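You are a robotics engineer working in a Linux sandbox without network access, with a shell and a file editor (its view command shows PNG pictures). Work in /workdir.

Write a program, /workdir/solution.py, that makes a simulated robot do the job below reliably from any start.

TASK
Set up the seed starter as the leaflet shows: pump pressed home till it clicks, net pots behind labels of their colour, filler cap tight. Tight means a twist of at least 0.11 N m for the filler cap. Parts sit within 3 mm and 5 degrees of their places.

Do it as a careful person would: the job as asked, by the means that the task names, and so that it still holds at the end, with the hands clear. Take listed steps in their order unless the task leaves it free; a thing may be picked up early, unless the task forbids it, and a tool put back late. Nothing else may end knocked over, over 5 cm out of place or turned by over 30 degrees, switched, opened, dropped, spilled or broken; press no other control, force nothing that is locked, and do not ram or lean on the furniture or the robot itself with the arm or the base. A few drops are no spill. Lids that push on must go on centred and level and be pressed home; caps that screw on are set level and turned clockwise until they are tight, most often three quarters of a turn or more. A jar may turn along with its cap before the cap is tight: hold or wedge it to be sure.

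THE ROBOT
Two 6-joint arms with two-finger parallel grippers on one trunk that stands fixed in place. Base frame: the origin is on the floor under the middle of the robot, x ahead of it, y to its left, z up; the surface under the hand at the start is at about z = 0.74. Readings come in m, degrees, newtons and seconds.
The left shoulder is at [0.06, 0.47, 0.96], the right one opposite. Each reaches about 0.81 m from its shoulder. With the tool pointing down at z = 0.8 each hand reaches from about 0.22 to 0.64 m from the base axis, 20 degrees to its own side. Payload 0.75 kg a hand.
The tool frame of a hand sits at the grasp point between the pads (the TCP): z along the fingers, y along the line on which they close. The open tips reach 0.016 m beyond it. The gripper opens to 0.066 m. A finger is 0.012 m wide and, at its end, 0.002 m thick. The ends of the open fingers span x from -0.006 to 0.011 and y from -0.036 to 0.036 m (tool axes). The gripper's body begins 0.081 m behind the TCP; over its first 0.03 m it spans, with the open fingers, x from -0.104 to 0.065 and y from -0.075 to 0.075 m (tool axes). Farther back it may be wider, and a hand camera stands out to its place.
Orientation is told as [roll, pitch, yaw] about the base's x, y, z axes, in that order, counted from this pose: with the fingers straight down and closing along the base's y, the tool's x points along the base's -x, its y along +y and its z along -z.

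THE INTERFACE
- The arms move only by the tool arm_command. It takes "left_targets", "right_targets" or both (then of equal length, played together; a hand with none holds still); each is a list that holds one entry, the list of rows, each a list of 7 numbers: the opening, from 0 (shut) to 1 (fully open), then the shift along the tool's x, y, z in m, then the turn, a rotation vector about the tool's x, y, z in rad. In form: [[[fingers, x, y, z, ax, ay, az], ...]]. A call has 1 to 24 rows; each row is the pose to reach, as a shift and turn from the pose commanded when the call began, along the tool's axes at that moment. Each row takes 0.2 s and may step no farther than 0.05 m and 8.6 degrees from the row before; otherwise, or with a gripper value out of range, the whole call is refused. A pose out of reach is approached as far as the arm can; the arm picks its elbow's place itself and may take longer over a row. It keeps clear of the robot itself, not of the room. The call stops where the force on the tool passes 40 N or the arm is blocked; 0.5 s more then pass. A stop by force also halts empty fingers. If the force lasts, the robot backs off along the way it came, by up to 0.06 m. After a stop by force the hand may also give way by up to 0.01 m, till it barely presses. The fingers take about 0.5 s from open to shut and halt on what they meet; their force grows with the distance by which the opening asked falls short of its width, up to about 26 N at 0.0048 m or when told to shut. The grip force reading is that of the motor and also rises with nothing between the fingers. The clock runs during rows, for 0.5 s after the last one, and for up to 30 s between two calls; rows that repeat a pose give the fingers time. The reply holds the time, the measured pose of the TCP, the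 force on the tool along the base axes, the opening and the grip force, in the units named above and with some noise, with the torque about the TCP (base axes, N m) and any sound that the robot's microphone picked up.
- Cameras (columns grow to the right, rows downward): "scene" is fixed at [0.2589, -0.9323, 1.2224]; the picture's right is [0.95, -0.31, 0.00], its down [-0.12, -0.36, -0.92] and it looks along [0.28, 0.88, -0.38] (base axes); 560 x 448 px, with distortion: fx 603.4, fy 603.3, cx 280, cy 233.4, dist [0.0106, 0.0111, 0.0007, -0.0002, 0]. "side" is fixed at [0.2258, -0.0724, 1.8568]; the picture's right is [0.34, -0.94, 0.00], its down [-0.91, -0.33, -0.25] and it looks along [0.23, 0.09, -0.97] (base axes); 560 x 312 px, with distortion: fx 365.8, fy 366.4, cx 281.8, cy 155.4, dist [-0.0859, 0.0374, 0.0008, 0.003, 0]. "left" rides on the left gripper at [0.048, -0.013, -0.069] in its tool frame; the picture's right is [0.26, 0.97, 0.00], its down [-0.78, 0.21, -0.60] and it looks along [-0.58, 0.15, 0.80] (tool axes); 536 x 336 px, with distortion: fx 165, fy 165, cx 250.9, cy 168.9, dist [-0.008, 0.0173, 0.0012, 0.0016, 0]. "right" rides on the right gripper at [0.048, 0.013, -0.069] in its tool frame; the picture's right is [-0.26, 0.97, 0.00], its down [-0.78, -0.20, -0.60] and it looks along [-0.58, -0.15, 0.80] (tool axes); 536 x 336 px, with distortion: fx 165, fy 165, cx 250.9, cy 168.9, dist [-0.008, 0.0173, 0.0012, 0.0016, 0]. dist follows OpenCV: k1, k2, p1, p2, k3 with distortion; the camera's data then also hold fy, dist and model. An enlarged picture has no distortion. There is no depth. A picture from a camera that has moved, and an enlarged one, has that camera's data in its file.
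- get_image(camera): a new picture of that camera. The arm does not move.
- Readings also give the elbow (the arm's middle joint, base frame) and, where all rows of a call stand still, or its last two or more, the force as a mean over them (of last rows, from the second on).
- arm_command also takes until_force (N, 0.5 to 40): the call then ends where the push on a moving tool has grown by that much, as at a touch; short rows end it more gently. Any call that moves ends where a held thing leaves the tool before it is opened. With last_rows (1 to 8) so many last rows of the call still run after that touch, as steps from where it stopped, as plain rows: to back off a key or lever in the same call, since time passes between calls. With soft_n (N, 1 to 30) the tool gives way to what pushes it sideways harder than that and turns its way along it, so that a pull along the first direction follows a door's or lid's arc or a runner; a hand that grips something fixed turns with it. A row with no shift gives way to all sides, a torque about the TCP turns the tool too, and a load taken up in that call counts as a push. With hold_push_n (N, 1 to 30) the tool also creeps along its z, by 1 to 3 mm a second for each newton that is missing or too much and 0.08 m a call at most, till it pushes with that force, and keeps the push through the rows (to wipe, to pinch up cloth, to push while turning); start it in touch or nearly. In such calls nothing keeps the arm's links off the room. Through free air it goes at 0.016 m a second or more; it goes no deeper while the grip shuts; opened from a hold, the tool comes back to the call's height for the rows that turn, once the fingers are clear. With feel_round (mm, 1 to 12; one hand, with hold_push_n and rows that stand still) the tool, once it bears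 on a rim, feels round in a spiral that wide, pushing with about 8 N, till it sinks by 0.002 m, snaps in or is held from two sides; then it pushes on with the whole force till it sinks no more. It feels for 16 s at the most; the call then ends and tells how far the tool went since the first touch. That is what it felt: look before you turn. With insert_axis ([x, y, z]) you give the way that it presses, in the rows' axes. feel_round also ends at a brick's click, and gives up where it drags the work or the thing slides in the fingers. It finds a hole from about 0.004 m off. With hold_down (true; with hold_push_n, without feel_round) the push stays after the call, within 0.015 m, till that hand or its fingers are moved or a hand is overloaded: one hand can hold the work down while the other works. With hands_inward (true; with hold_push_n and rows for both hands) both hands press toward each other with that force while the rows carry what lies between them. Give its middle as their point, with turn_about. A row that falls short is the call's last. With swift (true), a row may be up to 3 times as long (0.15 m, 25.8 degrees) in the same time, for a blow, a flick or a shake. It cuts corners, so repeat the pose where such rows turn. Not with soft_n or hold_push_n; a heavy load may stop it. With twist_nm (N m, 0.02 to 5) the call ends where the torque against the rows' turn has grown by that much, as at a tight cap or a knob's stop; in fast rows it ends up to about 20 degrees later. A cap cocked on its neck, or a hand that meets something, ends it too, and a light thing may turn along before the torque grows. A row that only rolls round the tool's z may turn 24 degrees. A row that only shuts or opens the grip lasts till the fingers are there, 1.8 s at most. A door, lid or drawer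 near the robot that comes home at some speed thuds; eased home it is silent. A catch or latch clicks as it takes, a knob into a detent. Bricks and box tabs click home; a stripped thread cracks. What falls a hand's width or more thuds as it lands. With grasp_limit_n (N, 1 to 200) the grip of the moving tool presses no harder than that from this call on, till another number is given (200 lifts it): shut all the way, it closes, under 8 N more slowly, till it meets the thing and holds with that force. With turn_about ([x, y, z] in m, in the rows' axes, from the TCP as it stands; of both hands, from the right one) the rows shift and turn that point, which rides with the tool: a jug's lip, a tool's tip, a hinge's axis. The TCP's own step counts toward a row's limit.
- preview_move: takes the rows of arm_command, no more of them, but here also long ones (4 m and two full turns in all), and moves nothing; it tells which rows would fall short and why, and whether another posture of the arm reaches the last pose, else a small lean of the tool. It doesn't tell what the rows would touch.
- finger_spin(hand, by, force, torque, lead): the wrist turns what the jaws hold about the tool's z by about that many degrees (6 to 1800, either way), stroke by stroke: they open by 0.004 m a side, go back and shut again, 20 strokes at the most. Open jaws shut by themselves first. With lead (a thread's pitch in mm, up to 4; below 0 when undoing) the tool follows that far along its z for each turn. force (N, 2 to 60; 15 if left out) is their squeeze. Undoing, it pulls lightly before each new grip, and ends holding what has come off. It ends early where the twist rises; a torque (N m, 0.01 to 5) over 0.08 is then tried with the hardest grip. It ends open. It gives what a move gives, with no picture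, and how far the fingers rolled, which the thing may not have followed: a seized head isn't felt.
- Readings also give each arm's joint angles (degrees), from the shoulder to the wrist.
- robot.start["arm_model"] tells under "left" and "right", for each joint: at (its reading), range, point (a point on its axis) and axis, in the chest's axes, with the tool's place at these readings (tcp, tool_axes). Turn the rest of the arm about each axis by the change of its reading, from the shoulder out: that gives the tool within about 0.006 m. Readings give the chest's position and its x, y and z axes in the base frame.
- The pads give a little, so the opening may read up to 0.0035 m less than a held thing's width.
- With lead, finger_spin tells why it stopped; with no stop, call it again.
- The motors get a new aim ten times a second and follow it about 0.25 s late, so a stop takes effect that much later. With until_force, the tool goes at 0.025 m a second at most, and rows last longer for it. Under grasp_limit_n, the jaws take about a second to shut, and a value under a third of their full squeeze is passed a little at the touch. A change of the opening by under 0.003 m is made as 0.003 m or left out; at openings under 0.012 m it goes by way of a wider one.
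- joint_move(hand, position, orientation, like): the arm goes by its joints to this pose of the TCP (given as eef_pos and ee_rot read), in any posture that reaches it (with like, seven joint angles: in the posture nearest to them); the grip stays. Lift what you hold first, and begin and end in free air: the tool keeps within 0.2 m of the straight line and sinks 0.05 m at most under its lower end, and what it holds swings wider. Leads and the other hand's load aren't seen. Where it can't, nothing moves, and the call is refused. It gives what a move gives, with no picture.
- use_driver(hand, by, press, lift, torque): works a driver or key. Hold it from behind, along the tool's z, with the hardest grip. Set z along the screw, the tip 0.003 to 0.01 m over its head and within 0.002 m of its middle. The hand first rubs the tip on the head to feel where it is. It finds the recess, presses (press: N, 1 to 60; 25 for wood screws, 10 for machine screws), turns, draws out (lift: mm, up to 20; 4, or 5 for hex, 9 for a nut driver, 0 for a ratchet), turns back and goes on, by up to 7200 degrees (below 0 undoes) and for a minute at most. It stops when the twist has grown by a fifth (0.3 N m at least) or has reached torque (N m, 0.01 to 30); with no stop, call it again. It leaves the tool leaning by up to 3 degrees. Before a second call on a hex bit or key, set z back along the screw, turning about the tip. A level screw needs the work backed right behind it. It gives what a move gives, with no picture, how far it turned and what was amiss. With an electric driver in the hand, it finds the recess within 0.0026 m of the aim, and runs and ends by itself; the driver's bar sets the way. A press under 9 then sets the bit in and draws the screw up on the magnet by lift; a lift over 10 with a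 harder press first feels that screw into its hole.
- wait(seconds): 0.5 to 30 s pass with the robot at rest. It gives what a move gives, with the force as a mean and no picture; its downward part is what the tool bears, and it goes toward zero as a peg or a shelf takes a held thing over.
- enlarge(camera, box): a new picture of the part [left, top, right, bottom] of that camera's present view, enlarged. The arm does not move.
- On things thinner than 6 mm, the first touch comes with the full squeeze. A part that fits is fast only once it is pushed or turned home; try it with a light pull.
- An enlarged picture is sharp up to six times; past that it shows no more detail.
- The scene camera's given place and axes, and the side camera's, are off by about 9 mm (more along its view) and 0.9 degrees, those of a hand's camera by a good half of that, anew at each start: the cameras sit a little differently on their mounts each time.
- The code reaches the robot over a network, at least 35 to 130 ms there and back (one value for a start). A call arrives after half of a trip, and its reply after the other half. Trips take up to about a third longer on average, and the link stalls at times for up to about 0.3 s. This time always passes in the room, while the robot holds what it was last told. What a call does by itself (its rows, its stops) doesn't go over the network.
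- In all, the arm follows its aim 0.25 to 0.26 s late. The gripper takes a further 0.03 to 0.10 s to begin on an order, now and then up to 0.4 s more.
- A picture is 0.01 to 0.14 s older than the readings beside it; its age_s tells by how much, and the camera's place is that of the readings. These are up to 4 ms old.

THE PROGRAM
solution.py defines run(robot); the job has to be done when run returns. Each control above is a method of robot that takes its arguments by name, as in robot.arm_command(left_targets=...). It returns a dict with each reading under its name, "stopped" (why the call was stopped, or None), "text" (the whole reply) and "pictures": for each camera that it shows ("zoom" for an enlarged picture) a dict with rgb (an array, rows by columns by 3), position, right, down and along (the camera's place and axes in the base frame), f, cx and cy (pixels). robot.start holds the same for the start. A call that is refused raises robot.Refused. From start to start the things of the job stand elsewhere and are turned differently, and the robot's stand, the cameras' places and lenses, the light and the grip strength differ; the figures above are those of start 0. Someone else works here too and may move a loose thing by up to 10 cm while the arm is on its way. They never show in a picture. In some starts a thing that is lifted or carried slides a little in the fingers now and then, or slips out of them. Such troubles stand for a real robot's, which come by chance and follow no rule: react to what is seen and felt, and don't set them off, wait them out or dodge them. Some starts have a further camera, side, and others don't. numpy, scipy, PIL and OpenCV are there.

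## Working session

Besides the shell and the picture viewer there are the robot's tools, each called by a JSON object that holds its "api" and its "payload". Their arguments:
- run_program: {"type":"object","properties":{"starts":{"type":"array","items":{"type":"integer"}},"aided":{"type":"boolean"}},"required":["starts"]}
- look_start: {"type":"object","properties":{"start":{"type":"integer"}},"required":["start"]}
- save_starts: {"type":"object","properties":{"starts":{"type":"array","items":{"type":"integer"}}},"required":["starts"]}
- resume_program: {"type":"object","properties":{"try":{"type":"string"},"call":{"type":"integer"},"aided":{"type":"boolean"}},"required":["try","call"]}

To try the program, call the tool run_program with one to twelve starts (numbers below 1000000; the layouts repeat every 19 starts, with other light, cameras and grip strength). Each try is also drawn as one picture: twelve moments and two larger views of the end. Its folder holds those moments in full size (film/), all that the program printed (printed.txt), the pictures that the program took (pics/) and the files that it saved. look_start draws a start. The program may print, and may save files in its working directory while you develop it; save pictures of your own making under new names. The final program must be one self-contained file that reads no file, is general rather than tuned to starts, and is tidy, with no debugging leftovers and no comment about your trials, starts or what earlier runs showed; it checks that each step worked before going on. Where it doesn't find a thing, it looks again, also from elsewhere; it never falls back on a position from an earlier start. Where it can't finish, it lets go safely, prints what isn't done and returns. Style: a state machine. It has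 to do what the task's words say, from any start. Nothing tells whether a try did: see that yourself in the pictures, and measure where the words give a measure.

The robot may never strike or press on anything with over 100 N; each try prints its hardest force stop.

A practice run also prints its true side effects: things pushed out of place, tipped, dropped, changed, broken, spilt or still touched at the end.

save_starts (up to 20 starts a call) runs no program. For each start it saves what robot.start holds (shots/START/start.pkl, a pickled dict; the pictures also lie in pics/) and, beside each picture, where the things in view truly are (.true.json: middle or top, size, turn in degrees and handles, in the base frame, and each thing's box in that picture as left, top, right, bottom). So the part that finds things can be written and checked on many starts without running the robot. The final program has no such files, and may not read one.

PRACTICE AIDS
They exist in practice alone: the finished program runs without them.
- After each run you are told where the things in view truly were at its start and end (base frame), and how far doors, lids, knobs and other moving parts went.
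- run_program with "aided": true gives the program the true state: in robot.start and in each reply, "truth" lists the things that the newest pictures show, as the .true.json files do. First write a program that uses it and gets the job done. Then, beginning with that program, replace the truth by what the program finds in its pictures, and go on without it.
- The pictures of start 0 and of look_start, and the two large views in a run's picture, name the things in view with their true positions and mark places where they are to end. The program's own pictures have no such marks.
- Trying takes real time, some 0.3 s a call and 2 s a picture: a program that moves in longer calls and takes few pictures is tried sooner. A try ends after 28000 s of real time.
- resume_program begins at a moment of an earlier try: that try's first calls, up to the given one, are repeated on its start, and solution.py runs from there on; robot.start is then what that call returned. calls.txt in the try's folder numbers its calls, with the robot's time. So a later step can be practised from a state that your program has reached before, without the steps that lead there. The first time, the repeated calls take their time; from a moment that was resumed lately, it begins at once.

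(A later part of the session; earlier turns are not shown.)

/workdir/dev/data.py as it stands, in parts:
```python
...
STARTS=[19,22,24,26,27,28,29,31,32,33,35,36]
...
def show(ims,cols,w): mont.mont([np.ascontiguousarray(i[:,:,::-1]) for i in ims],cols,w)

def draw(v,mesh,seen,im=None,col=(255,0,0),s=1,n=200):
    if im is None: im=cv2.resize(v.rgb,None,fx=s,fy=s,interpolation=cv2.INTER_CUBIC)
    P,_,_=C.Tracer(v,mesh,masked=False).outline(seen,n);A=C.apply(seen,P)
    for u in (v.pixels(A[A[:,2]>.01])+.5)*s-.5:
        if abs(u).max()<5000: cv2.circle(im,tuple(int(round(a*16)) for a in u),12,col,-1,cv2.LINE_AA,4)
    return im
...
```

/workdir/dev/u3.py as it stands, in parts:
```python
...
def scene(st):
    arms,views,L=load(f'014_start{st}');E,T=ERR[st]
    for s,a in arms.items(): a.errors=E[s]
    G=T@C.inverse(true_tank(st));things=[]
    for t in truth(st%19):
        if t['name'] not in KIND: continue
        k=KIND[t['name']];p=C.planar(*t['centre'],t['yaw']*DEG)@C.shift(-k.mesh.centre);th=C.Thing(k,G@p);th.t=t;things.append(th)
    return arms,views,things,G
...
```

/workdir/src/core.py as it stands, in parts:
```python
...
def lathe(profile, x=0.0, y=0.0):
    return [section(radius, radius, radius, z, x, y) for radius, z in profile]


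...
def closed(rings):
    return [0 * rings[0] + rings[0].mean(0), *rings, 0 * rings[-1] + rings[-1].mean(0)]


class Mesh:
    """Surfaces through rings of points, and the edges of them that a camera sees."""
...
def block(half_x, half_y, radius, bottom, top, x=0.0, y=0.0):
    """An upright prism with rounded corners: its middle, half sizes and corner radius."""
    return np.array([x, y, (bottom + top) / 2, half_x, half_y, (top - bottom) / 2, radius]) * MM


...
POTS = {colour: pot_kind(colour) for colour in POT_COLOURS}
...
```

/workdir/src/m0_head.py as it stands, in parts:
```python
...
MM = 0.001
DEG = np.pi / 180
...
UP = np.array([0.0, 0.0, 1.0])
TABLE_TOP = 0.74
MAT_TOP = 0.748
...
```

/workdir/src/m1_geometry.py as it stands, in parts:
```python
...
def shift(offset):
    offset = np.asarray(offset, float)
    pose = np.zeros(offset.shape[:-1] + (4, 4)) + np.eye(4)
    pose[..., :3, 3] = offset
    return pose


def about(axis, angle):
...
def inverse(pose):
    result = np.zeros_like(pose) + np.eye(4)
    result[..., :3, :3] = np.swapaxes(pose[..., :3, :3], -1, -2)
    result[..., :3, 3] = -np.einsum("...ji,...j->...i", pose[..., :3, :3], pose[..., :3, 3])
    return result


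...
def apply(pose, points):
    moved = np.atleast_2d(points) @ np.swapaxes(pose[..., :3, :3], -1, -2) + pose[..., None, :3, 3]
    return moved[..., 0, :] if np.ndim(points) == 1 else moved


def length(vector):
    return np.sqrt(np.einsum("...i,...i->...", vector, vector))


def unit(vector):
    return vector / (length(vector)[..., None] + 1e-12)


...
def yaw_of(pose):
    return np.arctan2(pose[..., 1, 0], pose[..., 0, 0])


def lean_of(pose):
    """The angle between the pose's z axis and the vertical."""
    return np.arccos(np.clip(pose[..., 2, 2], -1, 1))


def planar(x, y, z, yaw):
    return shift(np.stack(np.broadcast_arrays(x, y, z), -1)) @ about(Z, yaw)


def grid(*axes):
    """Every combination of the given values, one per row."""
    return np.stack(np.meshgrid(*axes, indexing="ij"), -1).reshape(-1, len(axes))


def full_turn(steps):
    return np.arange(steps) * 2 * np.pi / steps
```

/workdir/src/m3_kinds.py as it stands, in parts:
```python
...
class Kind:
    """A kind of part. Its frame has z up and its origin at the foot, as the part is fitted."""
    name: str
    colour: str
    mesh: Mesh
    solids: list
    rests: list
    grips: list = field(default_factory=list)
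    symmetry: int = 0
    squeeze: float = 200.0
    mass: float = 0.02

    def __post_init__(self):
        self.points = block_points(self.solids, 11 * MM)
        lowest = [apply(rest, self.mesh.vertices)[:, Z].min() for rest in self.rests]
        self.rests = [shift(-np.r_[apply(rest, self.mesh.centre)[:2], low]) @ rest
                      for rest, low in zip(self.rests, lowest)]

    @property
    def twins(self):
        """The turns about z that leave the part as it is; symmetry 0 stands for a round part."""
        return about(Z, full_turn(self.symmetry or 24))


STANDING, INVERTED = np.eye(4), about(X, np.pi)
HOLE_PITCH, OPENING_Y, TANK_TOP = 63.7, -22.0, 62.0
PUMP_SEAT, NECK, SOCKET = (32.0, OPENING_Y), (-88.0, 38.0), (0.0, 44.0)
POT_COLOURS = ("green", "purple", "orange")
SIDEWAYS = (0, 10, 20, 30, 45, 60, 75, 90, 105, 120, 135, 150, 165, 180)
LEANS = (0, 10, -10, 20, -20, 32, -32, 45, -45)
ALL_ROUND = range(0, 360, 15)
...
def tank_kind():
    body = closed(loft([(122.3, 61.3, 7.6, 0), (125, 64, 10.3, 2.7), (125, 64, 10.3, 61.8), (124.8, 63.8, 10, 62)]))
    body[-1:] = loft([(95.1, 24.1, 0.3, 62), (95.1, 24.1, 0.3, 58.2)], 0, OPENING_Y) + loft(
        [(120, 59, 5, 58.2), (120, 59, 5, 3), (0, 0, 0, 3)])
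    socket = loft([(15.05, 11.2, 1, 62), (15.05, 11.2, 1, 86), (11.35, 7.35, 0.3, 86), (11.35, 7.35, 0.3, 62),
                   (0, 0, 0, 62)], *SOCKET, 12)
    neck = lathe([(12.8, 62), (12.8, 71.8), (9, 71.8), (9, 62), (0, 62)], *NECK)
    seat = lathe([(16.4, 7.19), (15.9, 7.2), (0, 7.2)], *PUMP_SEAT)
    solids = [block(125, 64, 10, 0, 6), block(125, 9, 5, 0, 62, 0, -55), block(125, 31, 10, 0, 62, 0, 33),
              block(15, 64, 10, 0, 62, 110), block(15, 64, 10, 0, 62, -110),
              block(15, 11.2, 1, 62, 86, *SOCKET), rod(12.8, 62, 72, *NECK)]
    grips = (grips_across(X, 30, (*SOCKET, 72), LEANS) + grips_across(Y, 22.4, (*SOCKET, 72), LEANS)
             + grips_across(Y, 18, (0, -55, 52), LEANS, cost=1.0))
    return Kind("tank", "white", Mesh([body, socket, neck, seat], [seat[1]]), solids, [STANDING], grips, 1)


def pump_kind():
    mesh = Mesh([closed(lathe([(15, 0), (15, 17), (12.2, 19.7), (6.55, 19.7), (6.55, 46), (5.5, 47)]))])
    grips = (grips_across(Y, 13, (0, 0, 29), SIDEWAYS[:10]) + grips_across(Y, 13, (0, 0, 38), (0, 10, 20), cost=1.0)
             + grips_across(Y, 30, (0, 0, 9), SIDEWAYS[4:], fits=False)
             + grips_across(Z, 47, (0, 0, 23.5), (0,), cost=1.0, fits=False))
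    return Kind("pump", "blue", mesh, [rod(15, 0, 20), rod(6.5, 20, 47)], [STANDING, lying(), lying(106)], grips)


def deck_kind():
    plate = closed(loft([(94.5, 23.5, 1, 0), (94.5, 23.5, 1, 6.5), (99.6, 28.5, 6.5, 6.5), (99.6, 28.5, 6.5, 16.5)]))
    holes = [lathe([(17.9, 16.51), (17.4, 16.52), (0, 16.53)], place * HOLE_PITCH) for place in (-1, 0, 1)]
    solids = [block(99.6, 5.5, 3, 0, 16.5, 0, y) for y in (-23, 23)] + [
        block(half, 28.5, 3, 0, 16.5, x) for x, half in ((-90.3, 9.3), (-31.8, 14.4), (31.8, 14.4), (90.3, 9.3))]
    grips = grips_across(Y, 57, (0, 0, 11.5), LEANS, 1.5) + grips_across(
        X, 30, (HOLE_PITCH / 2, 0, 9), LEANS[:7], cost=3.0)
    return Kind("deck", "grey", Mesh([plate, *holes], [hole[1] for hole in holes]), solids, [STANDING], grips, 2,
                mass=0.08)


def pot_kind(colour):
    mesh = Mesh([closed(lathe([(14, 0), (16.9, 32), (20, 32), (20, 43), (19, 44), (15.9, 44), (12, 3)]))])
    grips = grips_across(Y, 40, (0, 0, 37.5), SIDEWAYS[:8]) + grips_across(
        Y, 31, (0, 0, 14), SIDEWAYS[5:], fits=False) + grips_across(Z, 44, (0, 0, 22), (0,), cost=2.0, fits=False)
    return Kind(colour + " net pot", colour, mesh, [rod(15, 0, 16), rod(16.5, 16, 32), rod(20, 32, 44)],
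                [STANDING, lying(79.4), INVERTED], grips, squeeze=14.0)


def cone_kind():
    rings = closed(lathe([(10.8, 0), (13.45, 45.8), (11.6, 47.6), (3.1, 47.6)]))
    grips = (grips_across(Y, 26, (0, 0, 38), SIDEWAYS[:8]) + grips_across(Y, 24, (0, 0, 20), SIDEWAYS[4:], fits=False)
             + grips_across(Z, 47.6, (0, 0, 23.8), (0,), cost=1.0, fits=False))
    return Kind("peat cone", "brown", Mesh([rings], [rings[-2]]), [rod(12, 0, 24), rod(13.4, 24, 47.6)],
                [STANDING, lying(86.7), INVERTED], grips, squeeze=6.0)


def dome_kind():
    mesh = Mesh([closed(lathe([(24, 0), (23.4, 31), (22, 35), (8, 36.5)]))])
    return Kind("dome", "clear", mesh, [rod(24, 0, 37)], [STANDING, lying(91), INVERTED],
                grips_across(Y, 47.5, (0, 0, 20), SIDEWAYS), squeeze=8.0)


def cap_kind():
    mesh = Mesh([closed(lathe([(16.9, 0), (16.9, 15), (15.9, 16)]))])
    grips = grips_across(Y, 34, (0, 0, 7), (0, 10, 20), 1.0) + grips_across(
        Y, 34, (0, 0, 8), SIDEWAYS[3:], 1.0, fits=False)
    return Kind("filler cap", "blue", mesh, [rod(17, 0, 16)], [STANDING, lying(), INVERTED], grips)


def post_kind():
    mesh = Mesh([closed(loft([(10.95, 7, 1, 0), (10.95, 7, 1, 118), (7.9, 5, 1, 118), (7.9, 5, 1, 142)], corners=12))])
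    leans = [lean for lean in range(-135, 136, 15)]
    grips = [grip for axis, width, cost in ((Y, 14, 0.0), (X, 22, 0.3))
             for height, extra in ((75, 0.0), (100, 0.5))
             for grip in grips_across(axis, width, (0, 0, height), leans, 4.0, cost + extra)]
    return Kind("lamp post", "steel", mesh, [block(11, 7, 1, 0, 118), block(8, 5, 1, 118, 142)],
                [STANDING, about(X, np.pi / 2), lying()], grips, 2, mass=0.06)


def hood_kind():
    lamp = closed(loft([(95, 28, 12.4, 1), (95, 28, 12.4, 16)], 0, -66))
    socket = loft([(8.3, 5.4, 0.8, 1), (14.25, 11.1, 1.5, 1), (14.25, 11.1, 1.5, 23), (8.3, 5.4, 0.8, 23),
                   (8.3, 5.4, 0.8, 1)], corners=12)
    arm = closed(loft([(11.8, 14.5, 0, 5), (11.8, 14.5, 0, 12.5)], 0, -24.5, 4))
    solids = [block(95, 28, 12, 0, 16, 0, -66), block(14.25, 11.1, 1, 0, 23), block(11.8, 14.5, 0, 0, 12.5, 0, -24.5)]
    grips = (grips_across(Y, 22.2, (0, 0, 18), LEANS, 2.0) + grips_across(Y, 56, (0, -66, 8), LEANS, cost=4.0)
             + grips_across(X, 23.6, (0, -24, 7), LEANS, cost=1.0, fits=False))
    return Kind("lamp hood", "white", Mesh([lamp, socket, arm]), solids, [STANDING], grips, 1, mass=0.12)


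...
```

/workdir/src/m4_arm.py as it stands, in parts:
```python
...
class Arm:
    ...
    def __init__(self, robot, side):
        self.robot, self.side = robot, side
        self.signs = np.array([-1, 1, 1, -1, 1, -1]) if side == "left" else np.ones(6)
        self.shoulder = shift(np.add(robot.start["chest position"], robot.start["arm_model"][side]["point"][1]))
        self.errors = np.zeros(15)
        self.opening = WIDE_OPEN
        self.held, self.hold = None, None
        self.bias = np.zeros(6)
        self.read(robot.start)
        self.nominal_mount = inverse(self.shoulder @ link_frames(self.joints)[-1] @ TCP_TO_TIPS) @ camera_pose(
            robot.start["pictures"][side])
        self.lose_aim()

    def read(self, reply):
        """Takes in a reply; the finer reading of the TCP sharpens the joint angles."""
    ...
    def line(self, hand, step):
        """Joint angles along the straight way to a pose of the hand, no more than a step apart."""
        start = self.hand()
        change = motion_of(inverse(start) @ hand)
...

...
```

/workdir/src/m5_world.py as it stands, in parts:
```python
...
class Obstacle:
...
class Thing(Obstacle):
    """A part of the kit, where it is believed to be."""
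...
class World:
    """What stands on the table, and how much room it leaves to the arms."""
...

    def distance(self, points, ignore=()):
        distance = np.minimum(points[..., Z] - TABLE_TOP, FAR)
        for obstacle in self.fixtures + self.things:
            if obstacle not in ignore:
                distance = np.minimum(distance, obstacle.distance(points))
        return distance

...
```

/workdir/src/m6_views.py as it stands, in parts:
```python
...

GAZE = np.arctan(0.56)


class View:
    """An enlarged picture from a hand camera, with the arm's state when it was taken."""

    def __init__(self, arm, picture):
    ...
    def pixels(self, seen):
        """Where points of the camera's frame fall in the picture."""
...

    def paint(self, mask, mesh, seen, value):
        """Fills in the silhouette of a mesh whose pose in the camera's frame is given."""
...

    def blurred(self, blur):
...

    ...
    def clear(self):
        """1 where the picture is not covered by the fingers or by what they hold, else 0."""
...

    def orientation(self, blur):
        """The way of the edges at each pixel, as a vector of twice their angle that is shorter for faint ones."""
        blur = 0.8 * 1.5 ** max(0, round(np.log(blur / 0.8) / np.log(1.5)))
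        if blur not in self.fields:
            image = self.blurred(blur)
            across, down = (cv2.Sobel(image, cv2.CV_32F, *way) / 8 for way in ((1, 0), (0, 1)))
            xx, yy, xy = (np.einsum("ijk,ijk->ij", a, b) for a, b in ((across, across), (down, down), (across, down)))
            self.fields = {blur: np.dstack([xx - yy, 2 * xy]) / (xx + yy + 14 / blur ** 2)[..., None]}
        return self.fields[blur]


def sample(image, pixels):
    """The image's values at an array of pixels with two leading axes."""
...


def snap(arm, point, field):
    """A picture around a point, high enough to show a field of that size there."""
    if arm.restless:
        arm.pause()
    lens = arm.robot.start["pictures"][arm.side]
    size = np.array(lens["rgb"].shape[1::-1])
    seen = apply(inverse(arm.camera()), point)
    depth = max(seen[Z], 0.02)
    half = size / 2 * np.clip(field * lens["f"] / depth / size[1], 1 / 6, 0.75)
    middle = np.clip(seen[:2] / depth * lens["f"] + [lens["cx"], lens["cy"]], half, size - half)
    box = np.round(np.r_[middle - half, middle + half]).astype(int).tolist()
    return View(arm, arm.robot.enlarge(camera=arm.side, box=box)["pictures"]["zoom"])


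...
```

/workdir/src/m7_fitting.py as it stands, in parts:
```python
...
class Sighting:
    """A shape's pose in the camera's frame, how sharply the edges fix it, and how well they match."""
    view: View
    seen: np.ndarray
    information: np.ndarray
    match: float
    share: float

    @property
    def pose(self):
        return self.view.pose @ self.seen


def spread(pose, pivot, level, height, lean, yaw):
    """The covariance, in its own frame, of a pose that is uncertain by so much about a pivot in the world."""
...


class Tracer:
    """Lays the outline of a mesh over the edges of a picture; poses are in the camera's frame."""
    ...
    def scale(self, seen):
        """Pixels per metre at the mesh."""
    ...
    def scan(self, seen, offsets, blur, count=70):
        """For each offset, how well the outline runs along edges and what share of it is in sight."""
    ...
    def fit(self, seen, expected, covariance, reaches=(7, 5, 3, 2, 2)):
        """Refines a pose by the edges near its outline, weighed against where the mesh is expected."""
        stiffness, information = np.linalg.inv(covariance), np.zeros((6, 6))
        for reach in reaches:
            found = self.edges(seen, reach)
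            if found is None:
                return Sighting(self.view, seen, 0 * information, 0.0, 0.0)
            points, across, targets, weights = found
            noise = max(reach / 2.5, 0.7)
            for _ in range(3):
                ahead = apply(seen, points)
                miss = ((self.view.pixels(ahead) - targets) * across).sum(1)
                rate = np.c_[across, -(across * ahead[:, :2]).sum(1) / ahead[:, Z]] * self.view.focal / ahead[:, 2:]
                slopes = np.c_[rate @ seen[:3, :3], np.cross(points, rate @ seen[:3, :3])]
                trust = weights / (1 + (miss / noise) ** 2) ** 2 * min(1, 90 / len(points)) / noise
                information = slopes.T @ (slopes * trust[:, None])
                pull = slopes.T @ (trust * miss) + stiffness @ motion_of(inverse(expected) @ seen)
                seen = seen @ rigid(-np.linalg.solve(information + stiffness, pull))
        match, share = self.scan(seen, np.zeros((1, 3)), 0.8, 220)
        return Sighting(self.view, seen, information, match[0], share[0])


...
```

View /workdir/tmp/x.png

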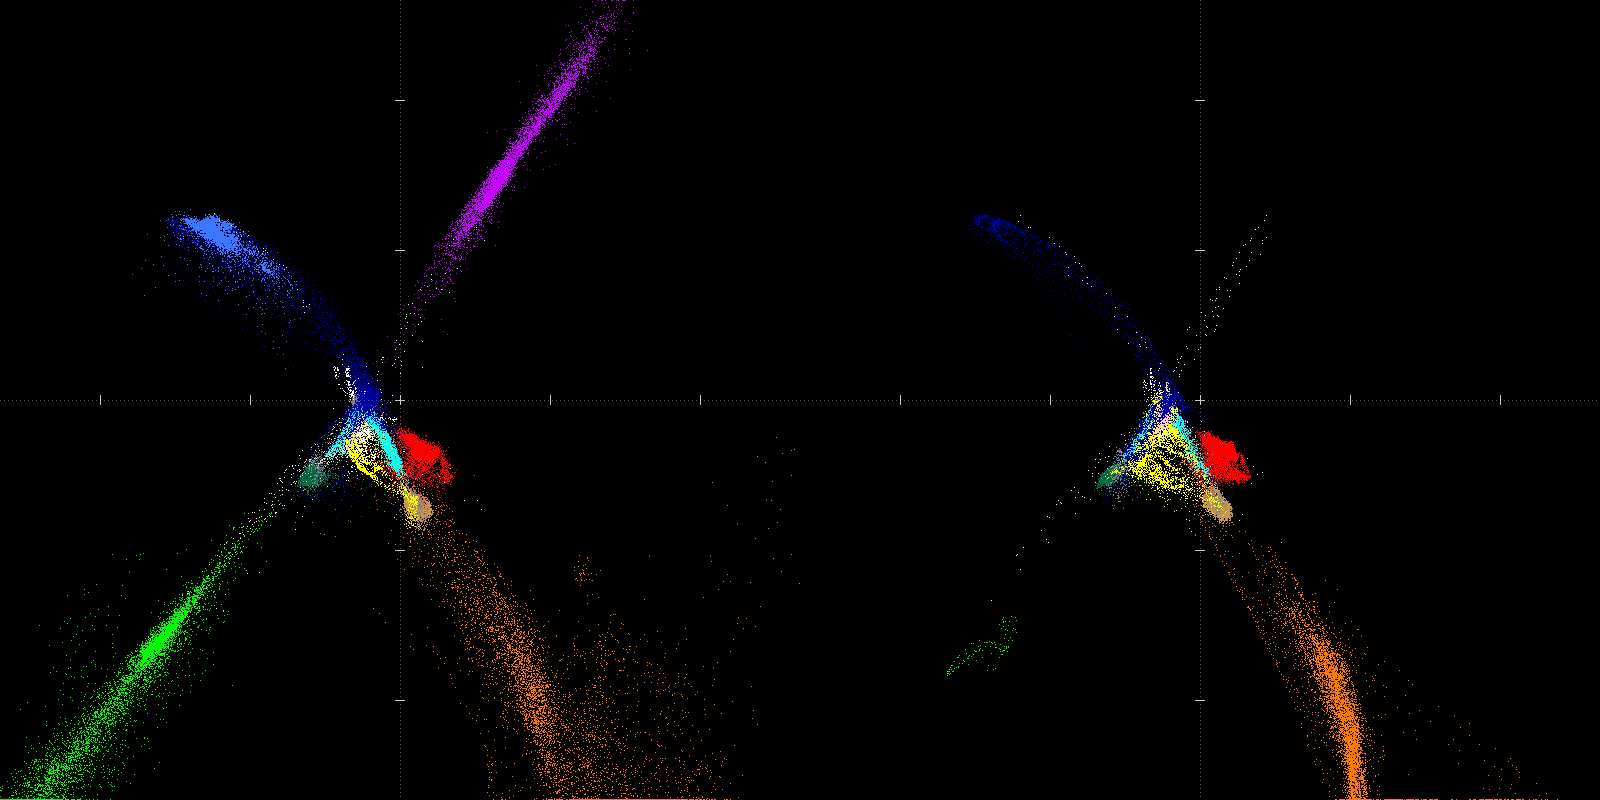

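```bash
cd /workdir; python3 - <<'E'
p='src/m6_views.py';s=open(p).read()
s=s.replace('''GAZE = np.arctan(0.56)
''','''GAZE = np.arctan(0.56)
# Each colour's log(red / green) and log(blue / green) under white light, and how far they scatter.
COLOURS = {"mat": (-0.19, -0.21, 0.04), "wood": (0.17, -0.31, 0.04), "pale": (0.0, -0.01, 0.085),
           "brown": (0.17, -0.13, 0.04), "blue": (-0.48, 0.56, 0.17), "green": (-0.69, -0.76, 0.2),
           "purple": (0.44, 0.79, 0.2), "orange": (0.55, -0.95, 0.22)}
''')
s=s.replace('''    def orientation(self, blur):''','''    def chroma(self):
        level = np.log(self.blurred(1.3) + 4)
        return level[..., ::2] - level[..., 1:2]

    @cached_property
    def colours(self):
        """The index of each pixel's colour."""
        red, blue = np.moveaxis(self.chroma() - np.float32(self.arm.colour_cast), -1, 0)
        return np.argmin([((red - r) ** 2 + (blue - b) ** 2) / (2 * scatter ** 2) + np.float32(2 * np.log(scatter))
                          for r, b, scatter in COLOURS.values()], 0).astype(np.uint8)

    def shows(self, names):
        return np.float32([name in names for name in COLOURS])[self.colours]

    def orientation(self, blur):''')
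s=s.replace('''def snap(arm''','''def colour_cast(views):
    """The shift of chroma that best brings the two commonest colours, mat and wood, to their own."""
    chroma = np.vstack([view.chroma()[::4, ::4][view.clear[::4, ::4] > 0] for view in views])
    counts = cv2.GaussianBlur(np.histogram2d(*chroma.T, 200, [(-1, 1)] * 2)[0], (0, 0), 2)
    casts = grid(*[np.arange(-40, 41)] * 2)
    mat, wood = (counts[tuple((casts + np.round(np.multiply(COLOURS[name][:2], 100)).astype(int) + 100).T)]
                 for name in ("mat", "wood"))
    return (casts[np.argmax(mat * wood)] + 0.5) / 100


def snap(arm''')
open(p,'w').write(s)
p='src/m4_arm.py';s=open(p).read()
s=s.replace("""        self.errors = np.zeros(15)
""","""        self.errors, self.colour_cast = np.zeros(15), np.zeros(2)
""")
open(p,'w').write(s)
p='src/m3_kinds.py';s=open(p).read()
s=s.replace("    colour: str\n","    colours: list\n")
for a,b in [('"tank", "white"','"tank", ["pale"]'),('"pump", "blue"','"pump", ["blue", "pale"]'),('"deck", "grey"','"deck", ["pale"]'),('" net pot", colour,','" net pot", [colour],'),('"peat cone", "brown"','"peat cone", ["brown"]'),('"dome", "clear"','"dome", ["pale"]'),('"filler cap", "blue"','"filler cap", ["blue"]'),('"lamp post", "steel"','"lamp post", ["pale"]'),('"lamp hood", "white"','"lamp hood", ["pale"]')]:
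    assert a in s;s=s.replace(a,b)
s=s.replace("Mesh([closed(lathe([(16.9, 0), (16.9, 15), (15.9, 16)]))])","Mesh([closed(lathe([(13.6, 13), (13.6, 0), (16.9, 0), (16.9, 15), (15.9, 16)]))])")
open(p,'w').write(s)
p='src/m7_fitting.py';s=open(p).read()
s=s.replace('''    """A shape's pose in the camera's frame, how sharply the edges fix it, and how well they match."""''','''    """A shape's pose in the camera's frame and how sharply the edges fix it.

    `match` tells how well the outline runs along edges, `share` how much of it is in sight,
    and `merit` how much of the picture it explains.
    """''')
s=s.replace('''    match: float
    share: float
''','''    match: float = 0.0
    share: float = 0.0
    merit: float = -np.inf
''')
s=s.replace("0 * information, 0.0, 0.0)","0 * information)")
s=s.replace("""        match, share = self.scan(seen, np.zeros((1, 3)), 0.8, 220)
        return Sighting(self.view, seen, information, match[0], share[0])""","""        (match,), (share,) = self.scan(seen, np.zeros((1, 3)), 0.8, 220)
        return Sighting(self.view, seen, information, match, share, (match - 0.5) * len(points))""")
open(p,'w').write(s)
p='src/m5_world.py';s=open(p).read()
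s=s.replace('''    def distance(self, points, ignore=()):''','''    def over_mat(self, points):
        """How far within the mat's edge points lie, seen from above."""
        local = apply(inverse(self.mat.pose), points)
        return (self.mat.solids[0][3:5] - np.abs(local[..., :2])).min(-1)

    def ground(self, points):
        """The height of the mat or table under points."""
        return np.where(self.over_mat(points) > 0, MAT_TOP, TABLE_TOP) if self.mat else MAT_TOP + 0 * points[..., Z]

    def rests_level(self, kind, pose):
        """Whether a part lies wholly on the mat or wholly beside it."""
        over = self.over_mat(apply(pose, kind.points))
        return over.min() > 0 or over.max() < 0

    def distance(self, points, ignore=()):''')
open(p,'w').write(s)
E
cat > src/m8_finding.py <<'E'
# ------------------------------------------------------------------------- finding parts

CELL = 2.5 * MM
CELLS = np.stack(np.meshgrid(np.arange(0.19, 0.83, CELL), np.arange(-0.62, 0.62, CELL), 0.0, indexing="ij"), -1)[:, :, 0]


class Chart:
    """What a set of views shows on level slices over the table, apart from things that are known."""

    def __init__(self, world, views):
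        self.world, self.views = world, views
        self.unexplained = [view.clear.copy() for view in views]
        self.explain(world.things)

    def explain(self, things):
        for view, unexplained in zip(self.views, self.unexplained):
            camera = inverse(view.pose)
            for thing in things:
                view.paint(unexplained, thing.kind.mesh, camera @ thing.pose, 0)

    def share(self, colours, height):
        """For each cell of the slice at a height, the share of the views that see one of the colours there."""
        votes = np.zeros(CELLS.shape[:2] + (2,), np.float32)
        for view, unexplained in zip(self.views, self.unexplained):
            camera = inverse(view.pose)
            plane = np.c_[camera[:3, Y] * CELL, camera[:3, X] * CELL, apply(camera, CELLS[0, 0] + height * UP)]
            lens = np.array([[view.focal, 0, view.centre[0]], [0, view.focal, view.centre[1]], [0, 0, 1]])
            votes += cv2.warpPerspective(np.dstack([view.shows(colours) * unexplained, unexplained]), lens @ plane,
                                         CELLS.shape[1::-1], flags=cv2.INTER_LINEAR | cv2.WARP_INVERSE_MAP)
        return votes[..., 0] / (votes[..., 1] + 0.15)

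    def patches(self, colours, height, area):
        """The cells of each patch of the colours that is larger than an area, largest first."""
        mask = cv2.morphologyEx(np.uint8(self.share(colours, height) > 0.6), cv2.MORPH_OPEN, np.ones((5, 5)))
        labels = cv2.connectedComponents(mask)[1]
        sizes = np.bincount(labels.ravel())[1:] * CELL ** 2
        return [CELLS[labels == index + 1] for index in np.argsort(-sizes) if sizes[index] > area]

    def guesses(self, kind, count):
        """For the places where the colours best suit a kind, the poses in which it might rest there."""
        poses, scores = [], []
        for rest in kind.rests:
            height = apply(rest, kind.mesh.centre)[Z]
            likeness = self.share(kind.colours, TABLE_TOP + 5 * MM + height)
            if len(kind.colours) > 1:
                likeness *= cv2.dilate(self.share(kind.colours[:1], TABLE_TOP + 5 * MM + height), np.ones((17, 17)))
            span = np.arange(-int(kind.mesh.radius / CELL) - 6, int(kind.mesh.radius / CELL) + 7) * CELL
            for pose in about(Z, kind.yaws(rest)) @ rest:
                distance = Obstacle(kind.solids, pose).distance(grid(span, span, [height])).reshape(len(span), -1)
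                inside, around = distance < 0, (distance > 5 * MM) & (distance < 12 * MM)
                poses.append(pose)
                scores.append(cv2.filter2D(likeness, -1, inside / inside.sum() - 0.6 * around / around.sum(),
                                           borderType=cv2.BORDER_CONSTANT))
        best = np.max(scores, 0)
        for _ in range(count):
            row, column = np.unravel_index(best.argmax(), best.shape)
            if best[row, column] < 0.22:
                return
            near = np.s_[max(row - 5, 0):row + 6, max(column - 5, 0):column + 6]
            places = [CELLS[near].reshape(-1, 3)[score[near].argmax()] for score in scores]
            floor = (0.88 if kind.mesh.radius > 0.08 else 0.4) * best[row, column]
            yield [shift(place + self.world.ground(place) * UP) @ pose
                   for place, pose, score in zip(places, poses, scores) if score[near].max() > floor]
            best[length(CELLS - CELLS[row, column]) < 25 * MM] = 0

    def best_views(self, kind, pose):
        """The views that show a part in this pose, the one that shows it best first."""
        points = apply(pose, kind.points[::len(kind.points) // 40 + 1])
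        worth = []
        for view, unexplained in zip(self.views, self.unexplained):
            seen = apply(inverse(view.pose), points)
            middle = unit(seen.mean(0))
            share = sample(unexplained, view.pixels(seen)[None]).mean()
            worth.append(share ** 3 * np.sqrt(view.focal / length(seen).mean() * max(middle[Z], 0)) * (share > 0.35))
        return [self.views[index] for index in np.argsort(worth)[::-1] if worth[index] > 0]

    def confirm(self, kind, poses, radius=9 * MM):
        """Tries poses near one place against the edges; gives the best one's sightings in up to three views."""
        views = self.best_views(kind, poses[0])[:3]
        if not views:
            return []
        tracers = [Tracer(view, kind.mesh, self.world.things) for view in views]
        step = radius / 4.5
        offsets = grid(*[np.arange(-4, 5) * step] * 2, [0.0])
        camera, ranked = inverse(views[0].pose), []
        for pose in poses:
            match, share = tracers[0].scan(camera @ pose, offsets @ camera[:3, :3].T,
                                           0.8 * step * tracers[0].scale(camera @ pose))
            ranked.append((np.max(match * np.sqrt(share)), shift(offsets[np.argmax(match * np.sqrt(share))]) @ pose))
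        ranked.sort(key=lambda entry: -entry[0])
        finalists = {}
        for _, pose in ranked:
            finalists.setdefault(round(pose[2, 2], 1), []).append(pose)
        return max((self.refine(kind, tracers, pose) for same_rest in finalists.values() for pose in same_rest[:2]),
                   key=lambda sightings: sum(max(sighting.merit, -20) for sighting in sightings))

    def refine(self, kind, tracers, pose):
        """Fits a resting part to one view after the other."""
        covariance, sightings = resting_spread(self.world, kind, pose), []
        for tracer in tracers:
            expected = inverse(tracer.view.pose) @ pose
            drift = spread(pose, apply(pose, kind.mesh.centre), MM, MM, 0.3 * DEG, 0.3 * DEG) * bool(sightings)
            sightings.append(tracer.fit(expected, expected, covariance + drift, (5, 3, 2, 2)))
            pose = sightings[-1].pose if sightings[-1].match > 0.5 else pose
            covariance = np.linalg.inv(np.linalg.inv(covariance + drift) + sightings[-1].information * 0.5)
        return sightings

    def find(self, kind, count):
        """Up to that many parts of a kind that are not yet known, the surest first."""
        found = []
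        for poses in self.guesses(kind, 2 * count + 2):
            sightings = self.confirm(kind, poses)
            if sightings:
                match = np.average([s.match for s in sightings], weights=[s.share ** 2 + 1e-3 for s in sightings])
                pose = [sighting for sighting in sightings if sighting.match > 0.5 or sighting is sightings[0]][-1].pose
                found.append((match, Thing(kind, pose), sightings))
        return sorted(found, key=lambda entry: -entry[0])


def resting_spread(world, kind, pose):
    """How uncertain the pose of a part is that rests about there; across the mat's edge it may lean."""
    centre = apply(pose, kind.mesh.centre)
    if world.mat is None:
        return spread(pose, centre, 15 * MM, 12 * MM, 3 * DEG, 8 * DEG)
    if world.rests_level(kind, pose):
        return spread(pose, centre, 6 * MM, 0.7 * MM, 0.8 * DEG, 10 * DEG)
    return spread(pose, centre, 6 * MM, 4 * MM, 5 * DEG, 10 * DEG)


def find_mat(chart):
    """The mat as an obstacle, or None if what is seen of it is too small."""
    patches = chart.patches(["mat"], MAT_TOP, 0.004)
    if not patches:
        return None
    (x, y), sides, angle = cv2.minAreaRect(np.float32(np.vstack(patches)[:, :2] / MM))
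    if min(sides) < 250 or max(sides) < 650:
        return None
    return Obstacle([block(sides[0] / 2, sides[1] / 2, 0, 700, MAT_TOP / MM)], planar(x * MM, y * MM, 0, angle * DEG))
E
python3 - <<'E'
p='/workdir/src/m3_kinds.py';s=open(p).read()
s=s.replace('''        return about(Z, full_turn(self.symmetry or 24))
''','''        return about(Z, full_turn(self.symmetry or 24))

    def yaws(self, rest):
        """Yaws, finely enough spaced for a search, in which the part looks different as it rests."""
        steps = 2 * int(self.mesh.radius / 0.007 + 7)
        if abs(rest[2, 2]) < 0.9:
            return full_turn(steps)
        return full_turn(steps)[:steps // self.symmetry if self.symmetry else 1]
''')
open(p,'w').write(s)
E
src/build.sh core; cd dev; export OMP_NUM_THREADS=1 OPENBLAS_NUM_THREADS=1; cat > u4.py <<'E'
from u3 import *
import time
ims=[];PAL=np.uint8([(0,90,50),(170,130,70),(230,230,230),(200,0,0),(40,90,255),(0,255,0),(200,0,255),(255,140,0)])
for st in STARTS:
    arms,views,things,G=scene(st);w=C.World(list(arms.values()));sv=[v for v in views if v.note=='survey']
    for a in arms.values(): a.colour_cast=C.colour_cast([v for v in sv if v.arm is a])
    ch=C.Chart(w,sv);mat=C.find_mat(ch);m=C.inverse(G)@mat.pose
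    print(st,[a.colour_cast for a in arms.values()],m[:2,3]*1e3,np.degrees(C.yaw_of(m)).round(1),mat.solids[0][3:5]*2e3)
    S=np.array([ch.share([n],.753) for n in C.COLOURS]);im=np.einsum('kij,kc->ijc',S,PAL).astype(np.uint8)[::-1,::-1];ims.append(im)
show(ims,3,496)
E
python3 u4.py
```

```text
19 [array([-0.1 ,  0.03]), array([-0.03, -0.04])] [543.66 -37.89] 90.2 [780. 300.]
22 [array([-0.03, -0.04]), array([-0.01, -0.06])] [543.42 -40.15] 90.0 [775.  297.5]
24 [array([ 0.04, -0.1 ]), array([ 0.01, -0.1 ])] [543.54 -40.85] 89.8 [776.57 299.08]
26 [array([ 0.01, -0.07]), array([ 0.01, -0.07])] [543.73 -38.91] 89.9 [778.72 297.82]
27 [array([-0.03, -0.04]), array([-0.07, -0.01])] [543.67 -39.6 ] 89.9 [777.66 299.45]
28 [array([ 0.01, -0.07]), array([ 0.07, -0.12])] [544.15 -39.69] -0.3 [300.3 778. ]
29 [array([ 0.04, -0.1 ]), array([ 0.01, -0.09])] [545.62   7.34] 90.2 [780. 300.]
31 [array([-0.01, -0.1 ]), array([-0.01, -0.07])] [545.16 -40.22] 89.9 [778.98 300.29]
32 [array([-0.01, -0.1 ]), array([ 0.03, -0.1 ])] [544.83 -38.96] -0.1 [299.71 777.72]
33 [array([ 0.01, -0.07]), array([-0.01, -0.04])] [595.05   9.14] -0.0 [300.  777.5]
35 [array([-0.01, -0.04]), array([-0.01, -0.04])] [544.95  61.45] 89.8 [777.5 297.5]
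36 [array([ 0.21, -0.24]), array([ 0.04, -0.14])] [543.53 -38.95] 90.1 [778.21 299.69]
```

View /workdir/tmp/x.png

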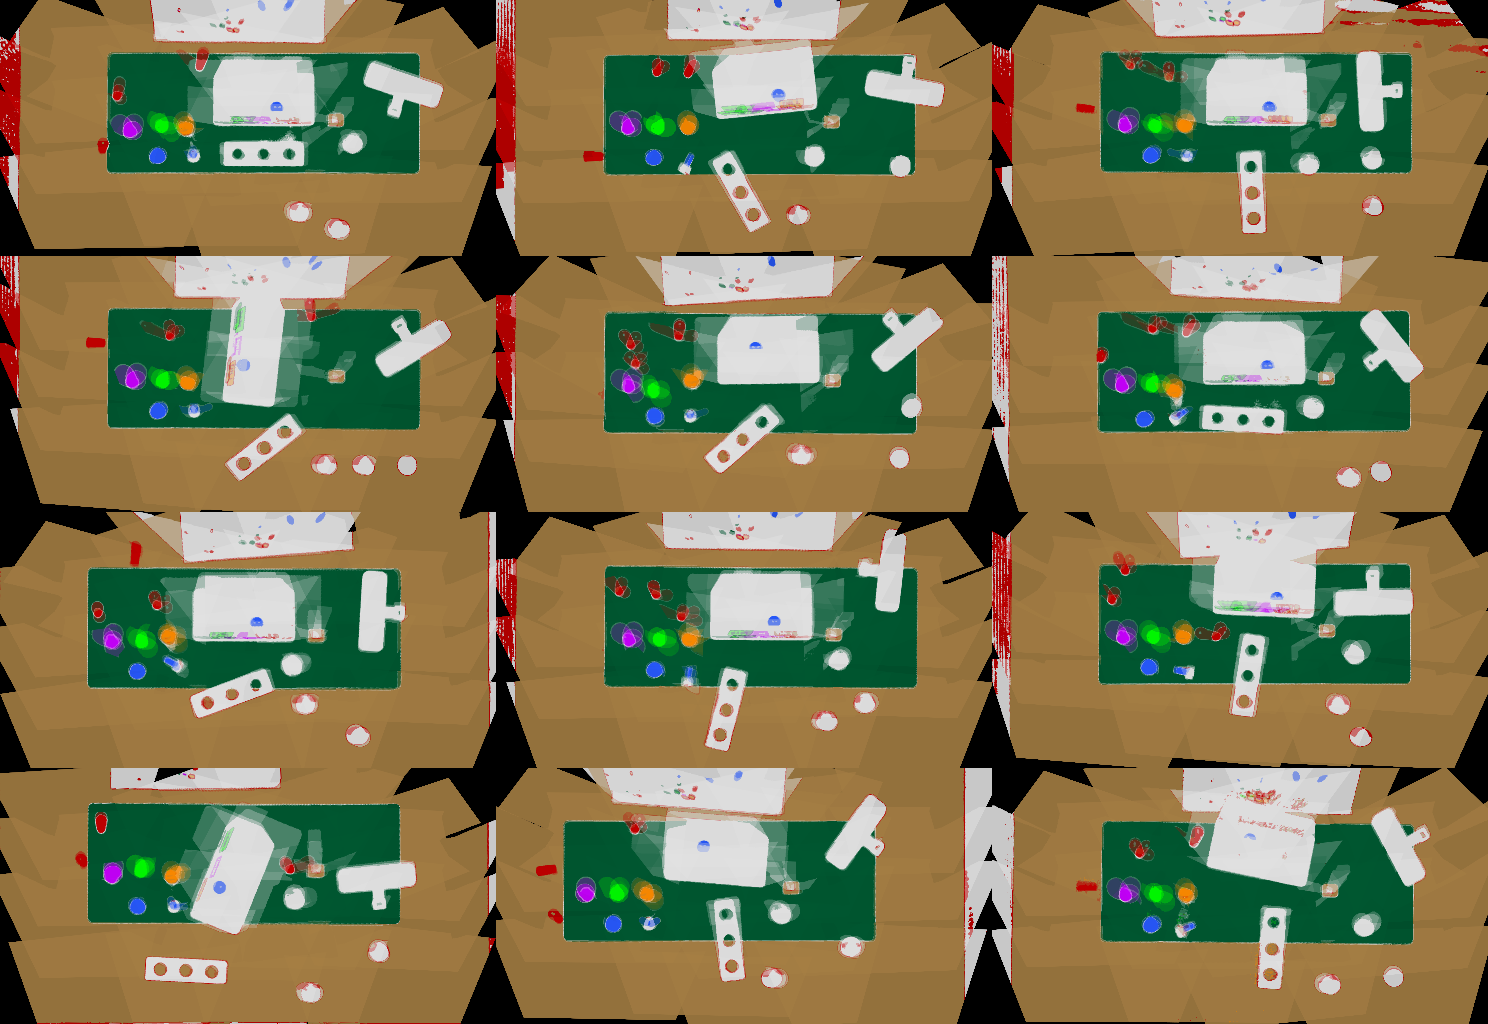

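```bash
cd /workdir/dev; export OMP_NUM_THREADS=1 OPENBLAS_NUM_THREADS=1; cat > u5.py <<'E'
from u3 import *
import time
cv2.setNumThreads(1)
ims=[]
for st in [int(a) for a in sys.argv[1:]] or STARTS:
    arms,views,things,G=scene(st);w=C.World(list(arms.values()));sv=[v for v in views if v.note=='survey']
    for a in arms.values(): a.colour_cast=C.colour_cast([v for v in sv if v.arm is a])
    t0=time.time();ch=C.Chart(w,sv);w.mat=C.find_mat(ch);tank=[t for t in things if t.kind is C.TANK];w.things+=tank;ch.explain(tank);line=[]
    for k,n in [(C.HOOD,1),(C.DECK,1),*[(p,1) for p in C.POTS.values()],(C.CAP,1),(C.PUMP,1),(C.POST,1),(C.DOME,3),(C.CONE,3)]:
        f=ch.find(k,n);s=k.name.split()[-1][:4]+':'
        for i,(m,th,sg) in enumerate(f[:n+1]):
            tt=min([t for t in things if t.kind is k],key=lambda t:C.length(t.centre-th.centre));e=C.length(tt.centre-th.centre)*1e3;tl=np.degrees(C.lean_of(th.pose))
            if i<n:
                s+=' %.2f/%.0f'%(m,e)+('' if abs(tl-tt.t['tilt'])<4 else '(tilt %d vs %d)'%(tl,tt.t['tilt']));w.things.append(th);ch.explain([th])
                if e>4 or m<.7 or abs(tl-tt.t['tilt'])>12:
                    g=sg[0];u=g.view.pixels(C.apply(g.seen,k.mesh.centre));im=draw(g.view,k.mesh,g.seen,s=2,n=100);u=np.clip(u*2,100,[972,572]).astype(int);im=im[u[1]-100:u[1]+100,u[0]-100:u[0]+100].copy();cv2.putText(im,f'{st} {k.name[-4:]} {m:.2f}',(3,14),0,.5,(255,255,0));ims.append(im)
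            else: s+=' [%.2f]'%m
        if len(f)<n: s+=' MISSING'
        line.append(s)
    print(st,'%.1fs'%(time.time()-t0),' '.join(line))
if ims: show(ims[:32],8,200)
E
python3 u5.py
```

```text
19 9.3s hood: 0.93/2 [0.72] deck: 0.94/1 [0.61] pot: 0.85/2 [0.85] pot: 0.88/1 [0.88] pot: 0.94/2 [0.94] cap: 0.86/1 [0.86] pump: 0.79/1 [0.32] post: 0.75/1 [0.32] dome: 0.85/3 0.83/2 0.82/2 [0.31] cone: 0.77/1 0.74/1 0.69/1 [0.61]
22 8.4s hood: 0.95/1 [0.65] deck: 0.79/2 [0.59] pot: 0.84/1 [0.84] pot: 0.87/1 [0.87] pot: 0.93/2 [0.93] cap: 0.83/2 [0.53] pump: 0.66/3 [0.38] post: -0.04/382 [-0.06] dome: 0.93/3 0.89/1 0.86/2 [0.44] cone: 0.86/1 0.81/1 0.73/2 [0.51]
24 8.8s hood: 0.93/1 [0.66] deck: 0.76/2 [0.57] pot: 0.76/2 [0.76] pot: 0.85/2 [0.85] pot: 0.91/1 [0.91] cap: 0.83/3 [0.83] pump: 0.79/2 [0.79] post: 0.23/306(tilt 90 vs 0) [-0.02] dome: 0.90/2 0.86/1 0.85/2 [0.30] cone: 0.84/1 0.45/213 0.44/217 [0.38]
26 8.8s hood: 0.95/2 [0.66] deck: 0.87/2 [0.53] pot: 0.81/2 [0.81] pot: 0.87/2 [0.87] pot: 0.89/1 [0.89] cap: 0.86/1 [0.42] pump: 0.78/1 [0.25] post: 0.17/257 [0.14] dome: 0.94/1 0.84/1 0.83/2 [0.29] cone: 0.85/2 0.79/2 0.62/2 [0.58]
27 9.2s hood: 0.93/1 [0.70] deck: 0.92/1 [0.56] pot: 0.85/3 [0.85] pot: 0.89/1 [0.89] pot: 0.89/2 [0.89] cap: 0.83/2 [0.45] pump: 0.78/2 [0.32] post: 0.34/269 [0.08] dome: 0.90/2 0.90/2 0.89/2 [0.39] cone: 0.75/3 0.69/1 0.66/1 [0.46]
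28 9.9s hood: 0.91/1 [0.66] deck: 0.93/1 [0.59] pot: 0.84/2 [0.84] pot: 0.88/2 [0.88] pot: 0.93/1 [0.92] cap: 0.84/3 [0.38] pump: 0.65/3 [0.62] post: 0.73/2 [0.62] dome: 0.90/1 0.87/3 0.79/2 [0.37] cone: 0.75/1 0.74/4 0.71/1 [0.47]
29 9.0s hood: 0.93/3 [0.57] deck: 0.93/1 [0.54] pot: 0.85/2 [0.82] pot: 0.84/3 [0.84] pot: 0.86/2 [0.86] cap: 0.83/2 [0.41] pump: 0.70/2 [0.67] post: 0.51/486(tilt 90 vs 0) [0.48] dome: 0.90/3 0.83/2 0.81/3 [0.43] cone: 0.75/2 0.74/2 0.71/1 [0.71]
31 9.6s hood: 0.93/2 [0.77] deck: 0.84/1 [0.53] pot: 0.79/1 [0.79] pot: 0.88/2 [0.88] pot: 0.90/2 [0.90] cap: 0.85/2 [0.37] pump: 0.71/1 [0.26] post: 0.21/262 [0.17] dome: 0.86/2 0.85/2 0.83/3 [0.37] cone: 0.75/2 0.71/2 0.64/2 [0.46]
32 9.5s hood: 0.91/2 [0.65] deck: 0.80/1 [0.51] pot: 0.84/2 [0.84] pot: 0.88/2 [0.88] pot: 0.93/2 [0.93] cap: 0.84/2 [0.54] pump: 0.69/1 [0.69] post: 0.18/133 [-0.04] dome: 0.80/3 0.79/2 0.76/3 [0.33] cone: 0.85/1 0.83/2 0.78/2 [0.43]
33 8.9s hood: 0.92/1 [0.70] deck: 0.81/1 [0.53] pot: 0.84/3 [0.84] pot: 0.91/1 [0.91] pot: 0.89/1 [0.89] cap: 0.84/1 [0.40] pump: 0.76/1 [0.75] post: 0.12/427 [0.10] dome: 0.88/1 0.87/2 0.84/1 [0.49] cone: 0.81/547(tilt 86 vs 0) 0.74/1 0.71/2 [0.63]
35 9.6s hood: 0.93/3 [0.67] deck: 0.61/8 [0.38] pot: 0.87/2 [0.87] pot: 0.91/1 [0.88] pot: 0.88/1 [0.88] cap: 0.90/1 [0.90] pump: 0.75/1 [0.26] post: 0.75/1 [0.44] dome: 0.91/3 0.87/2 0.86/2 [0.43] cone: 0.80/1 0.80/1 0.74/1 [0.72]
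36 9.9s hood: 0.95/1 [0.79] deck: 0.88/2 [0.68] pot: 0.78/1 [0.78] pot: 0.87/2 [0.87] pot: 0.91/1 [0.91] cap: 0.83/2 [0.82] pump: 0.56/2 [0.55] post: 0.74/2 [-0.05] dome: 0.94/1 0.85/1 0.83/2 [0.36] cone: 0.70/1 0.70/1 0.69/1 [0.56]
```

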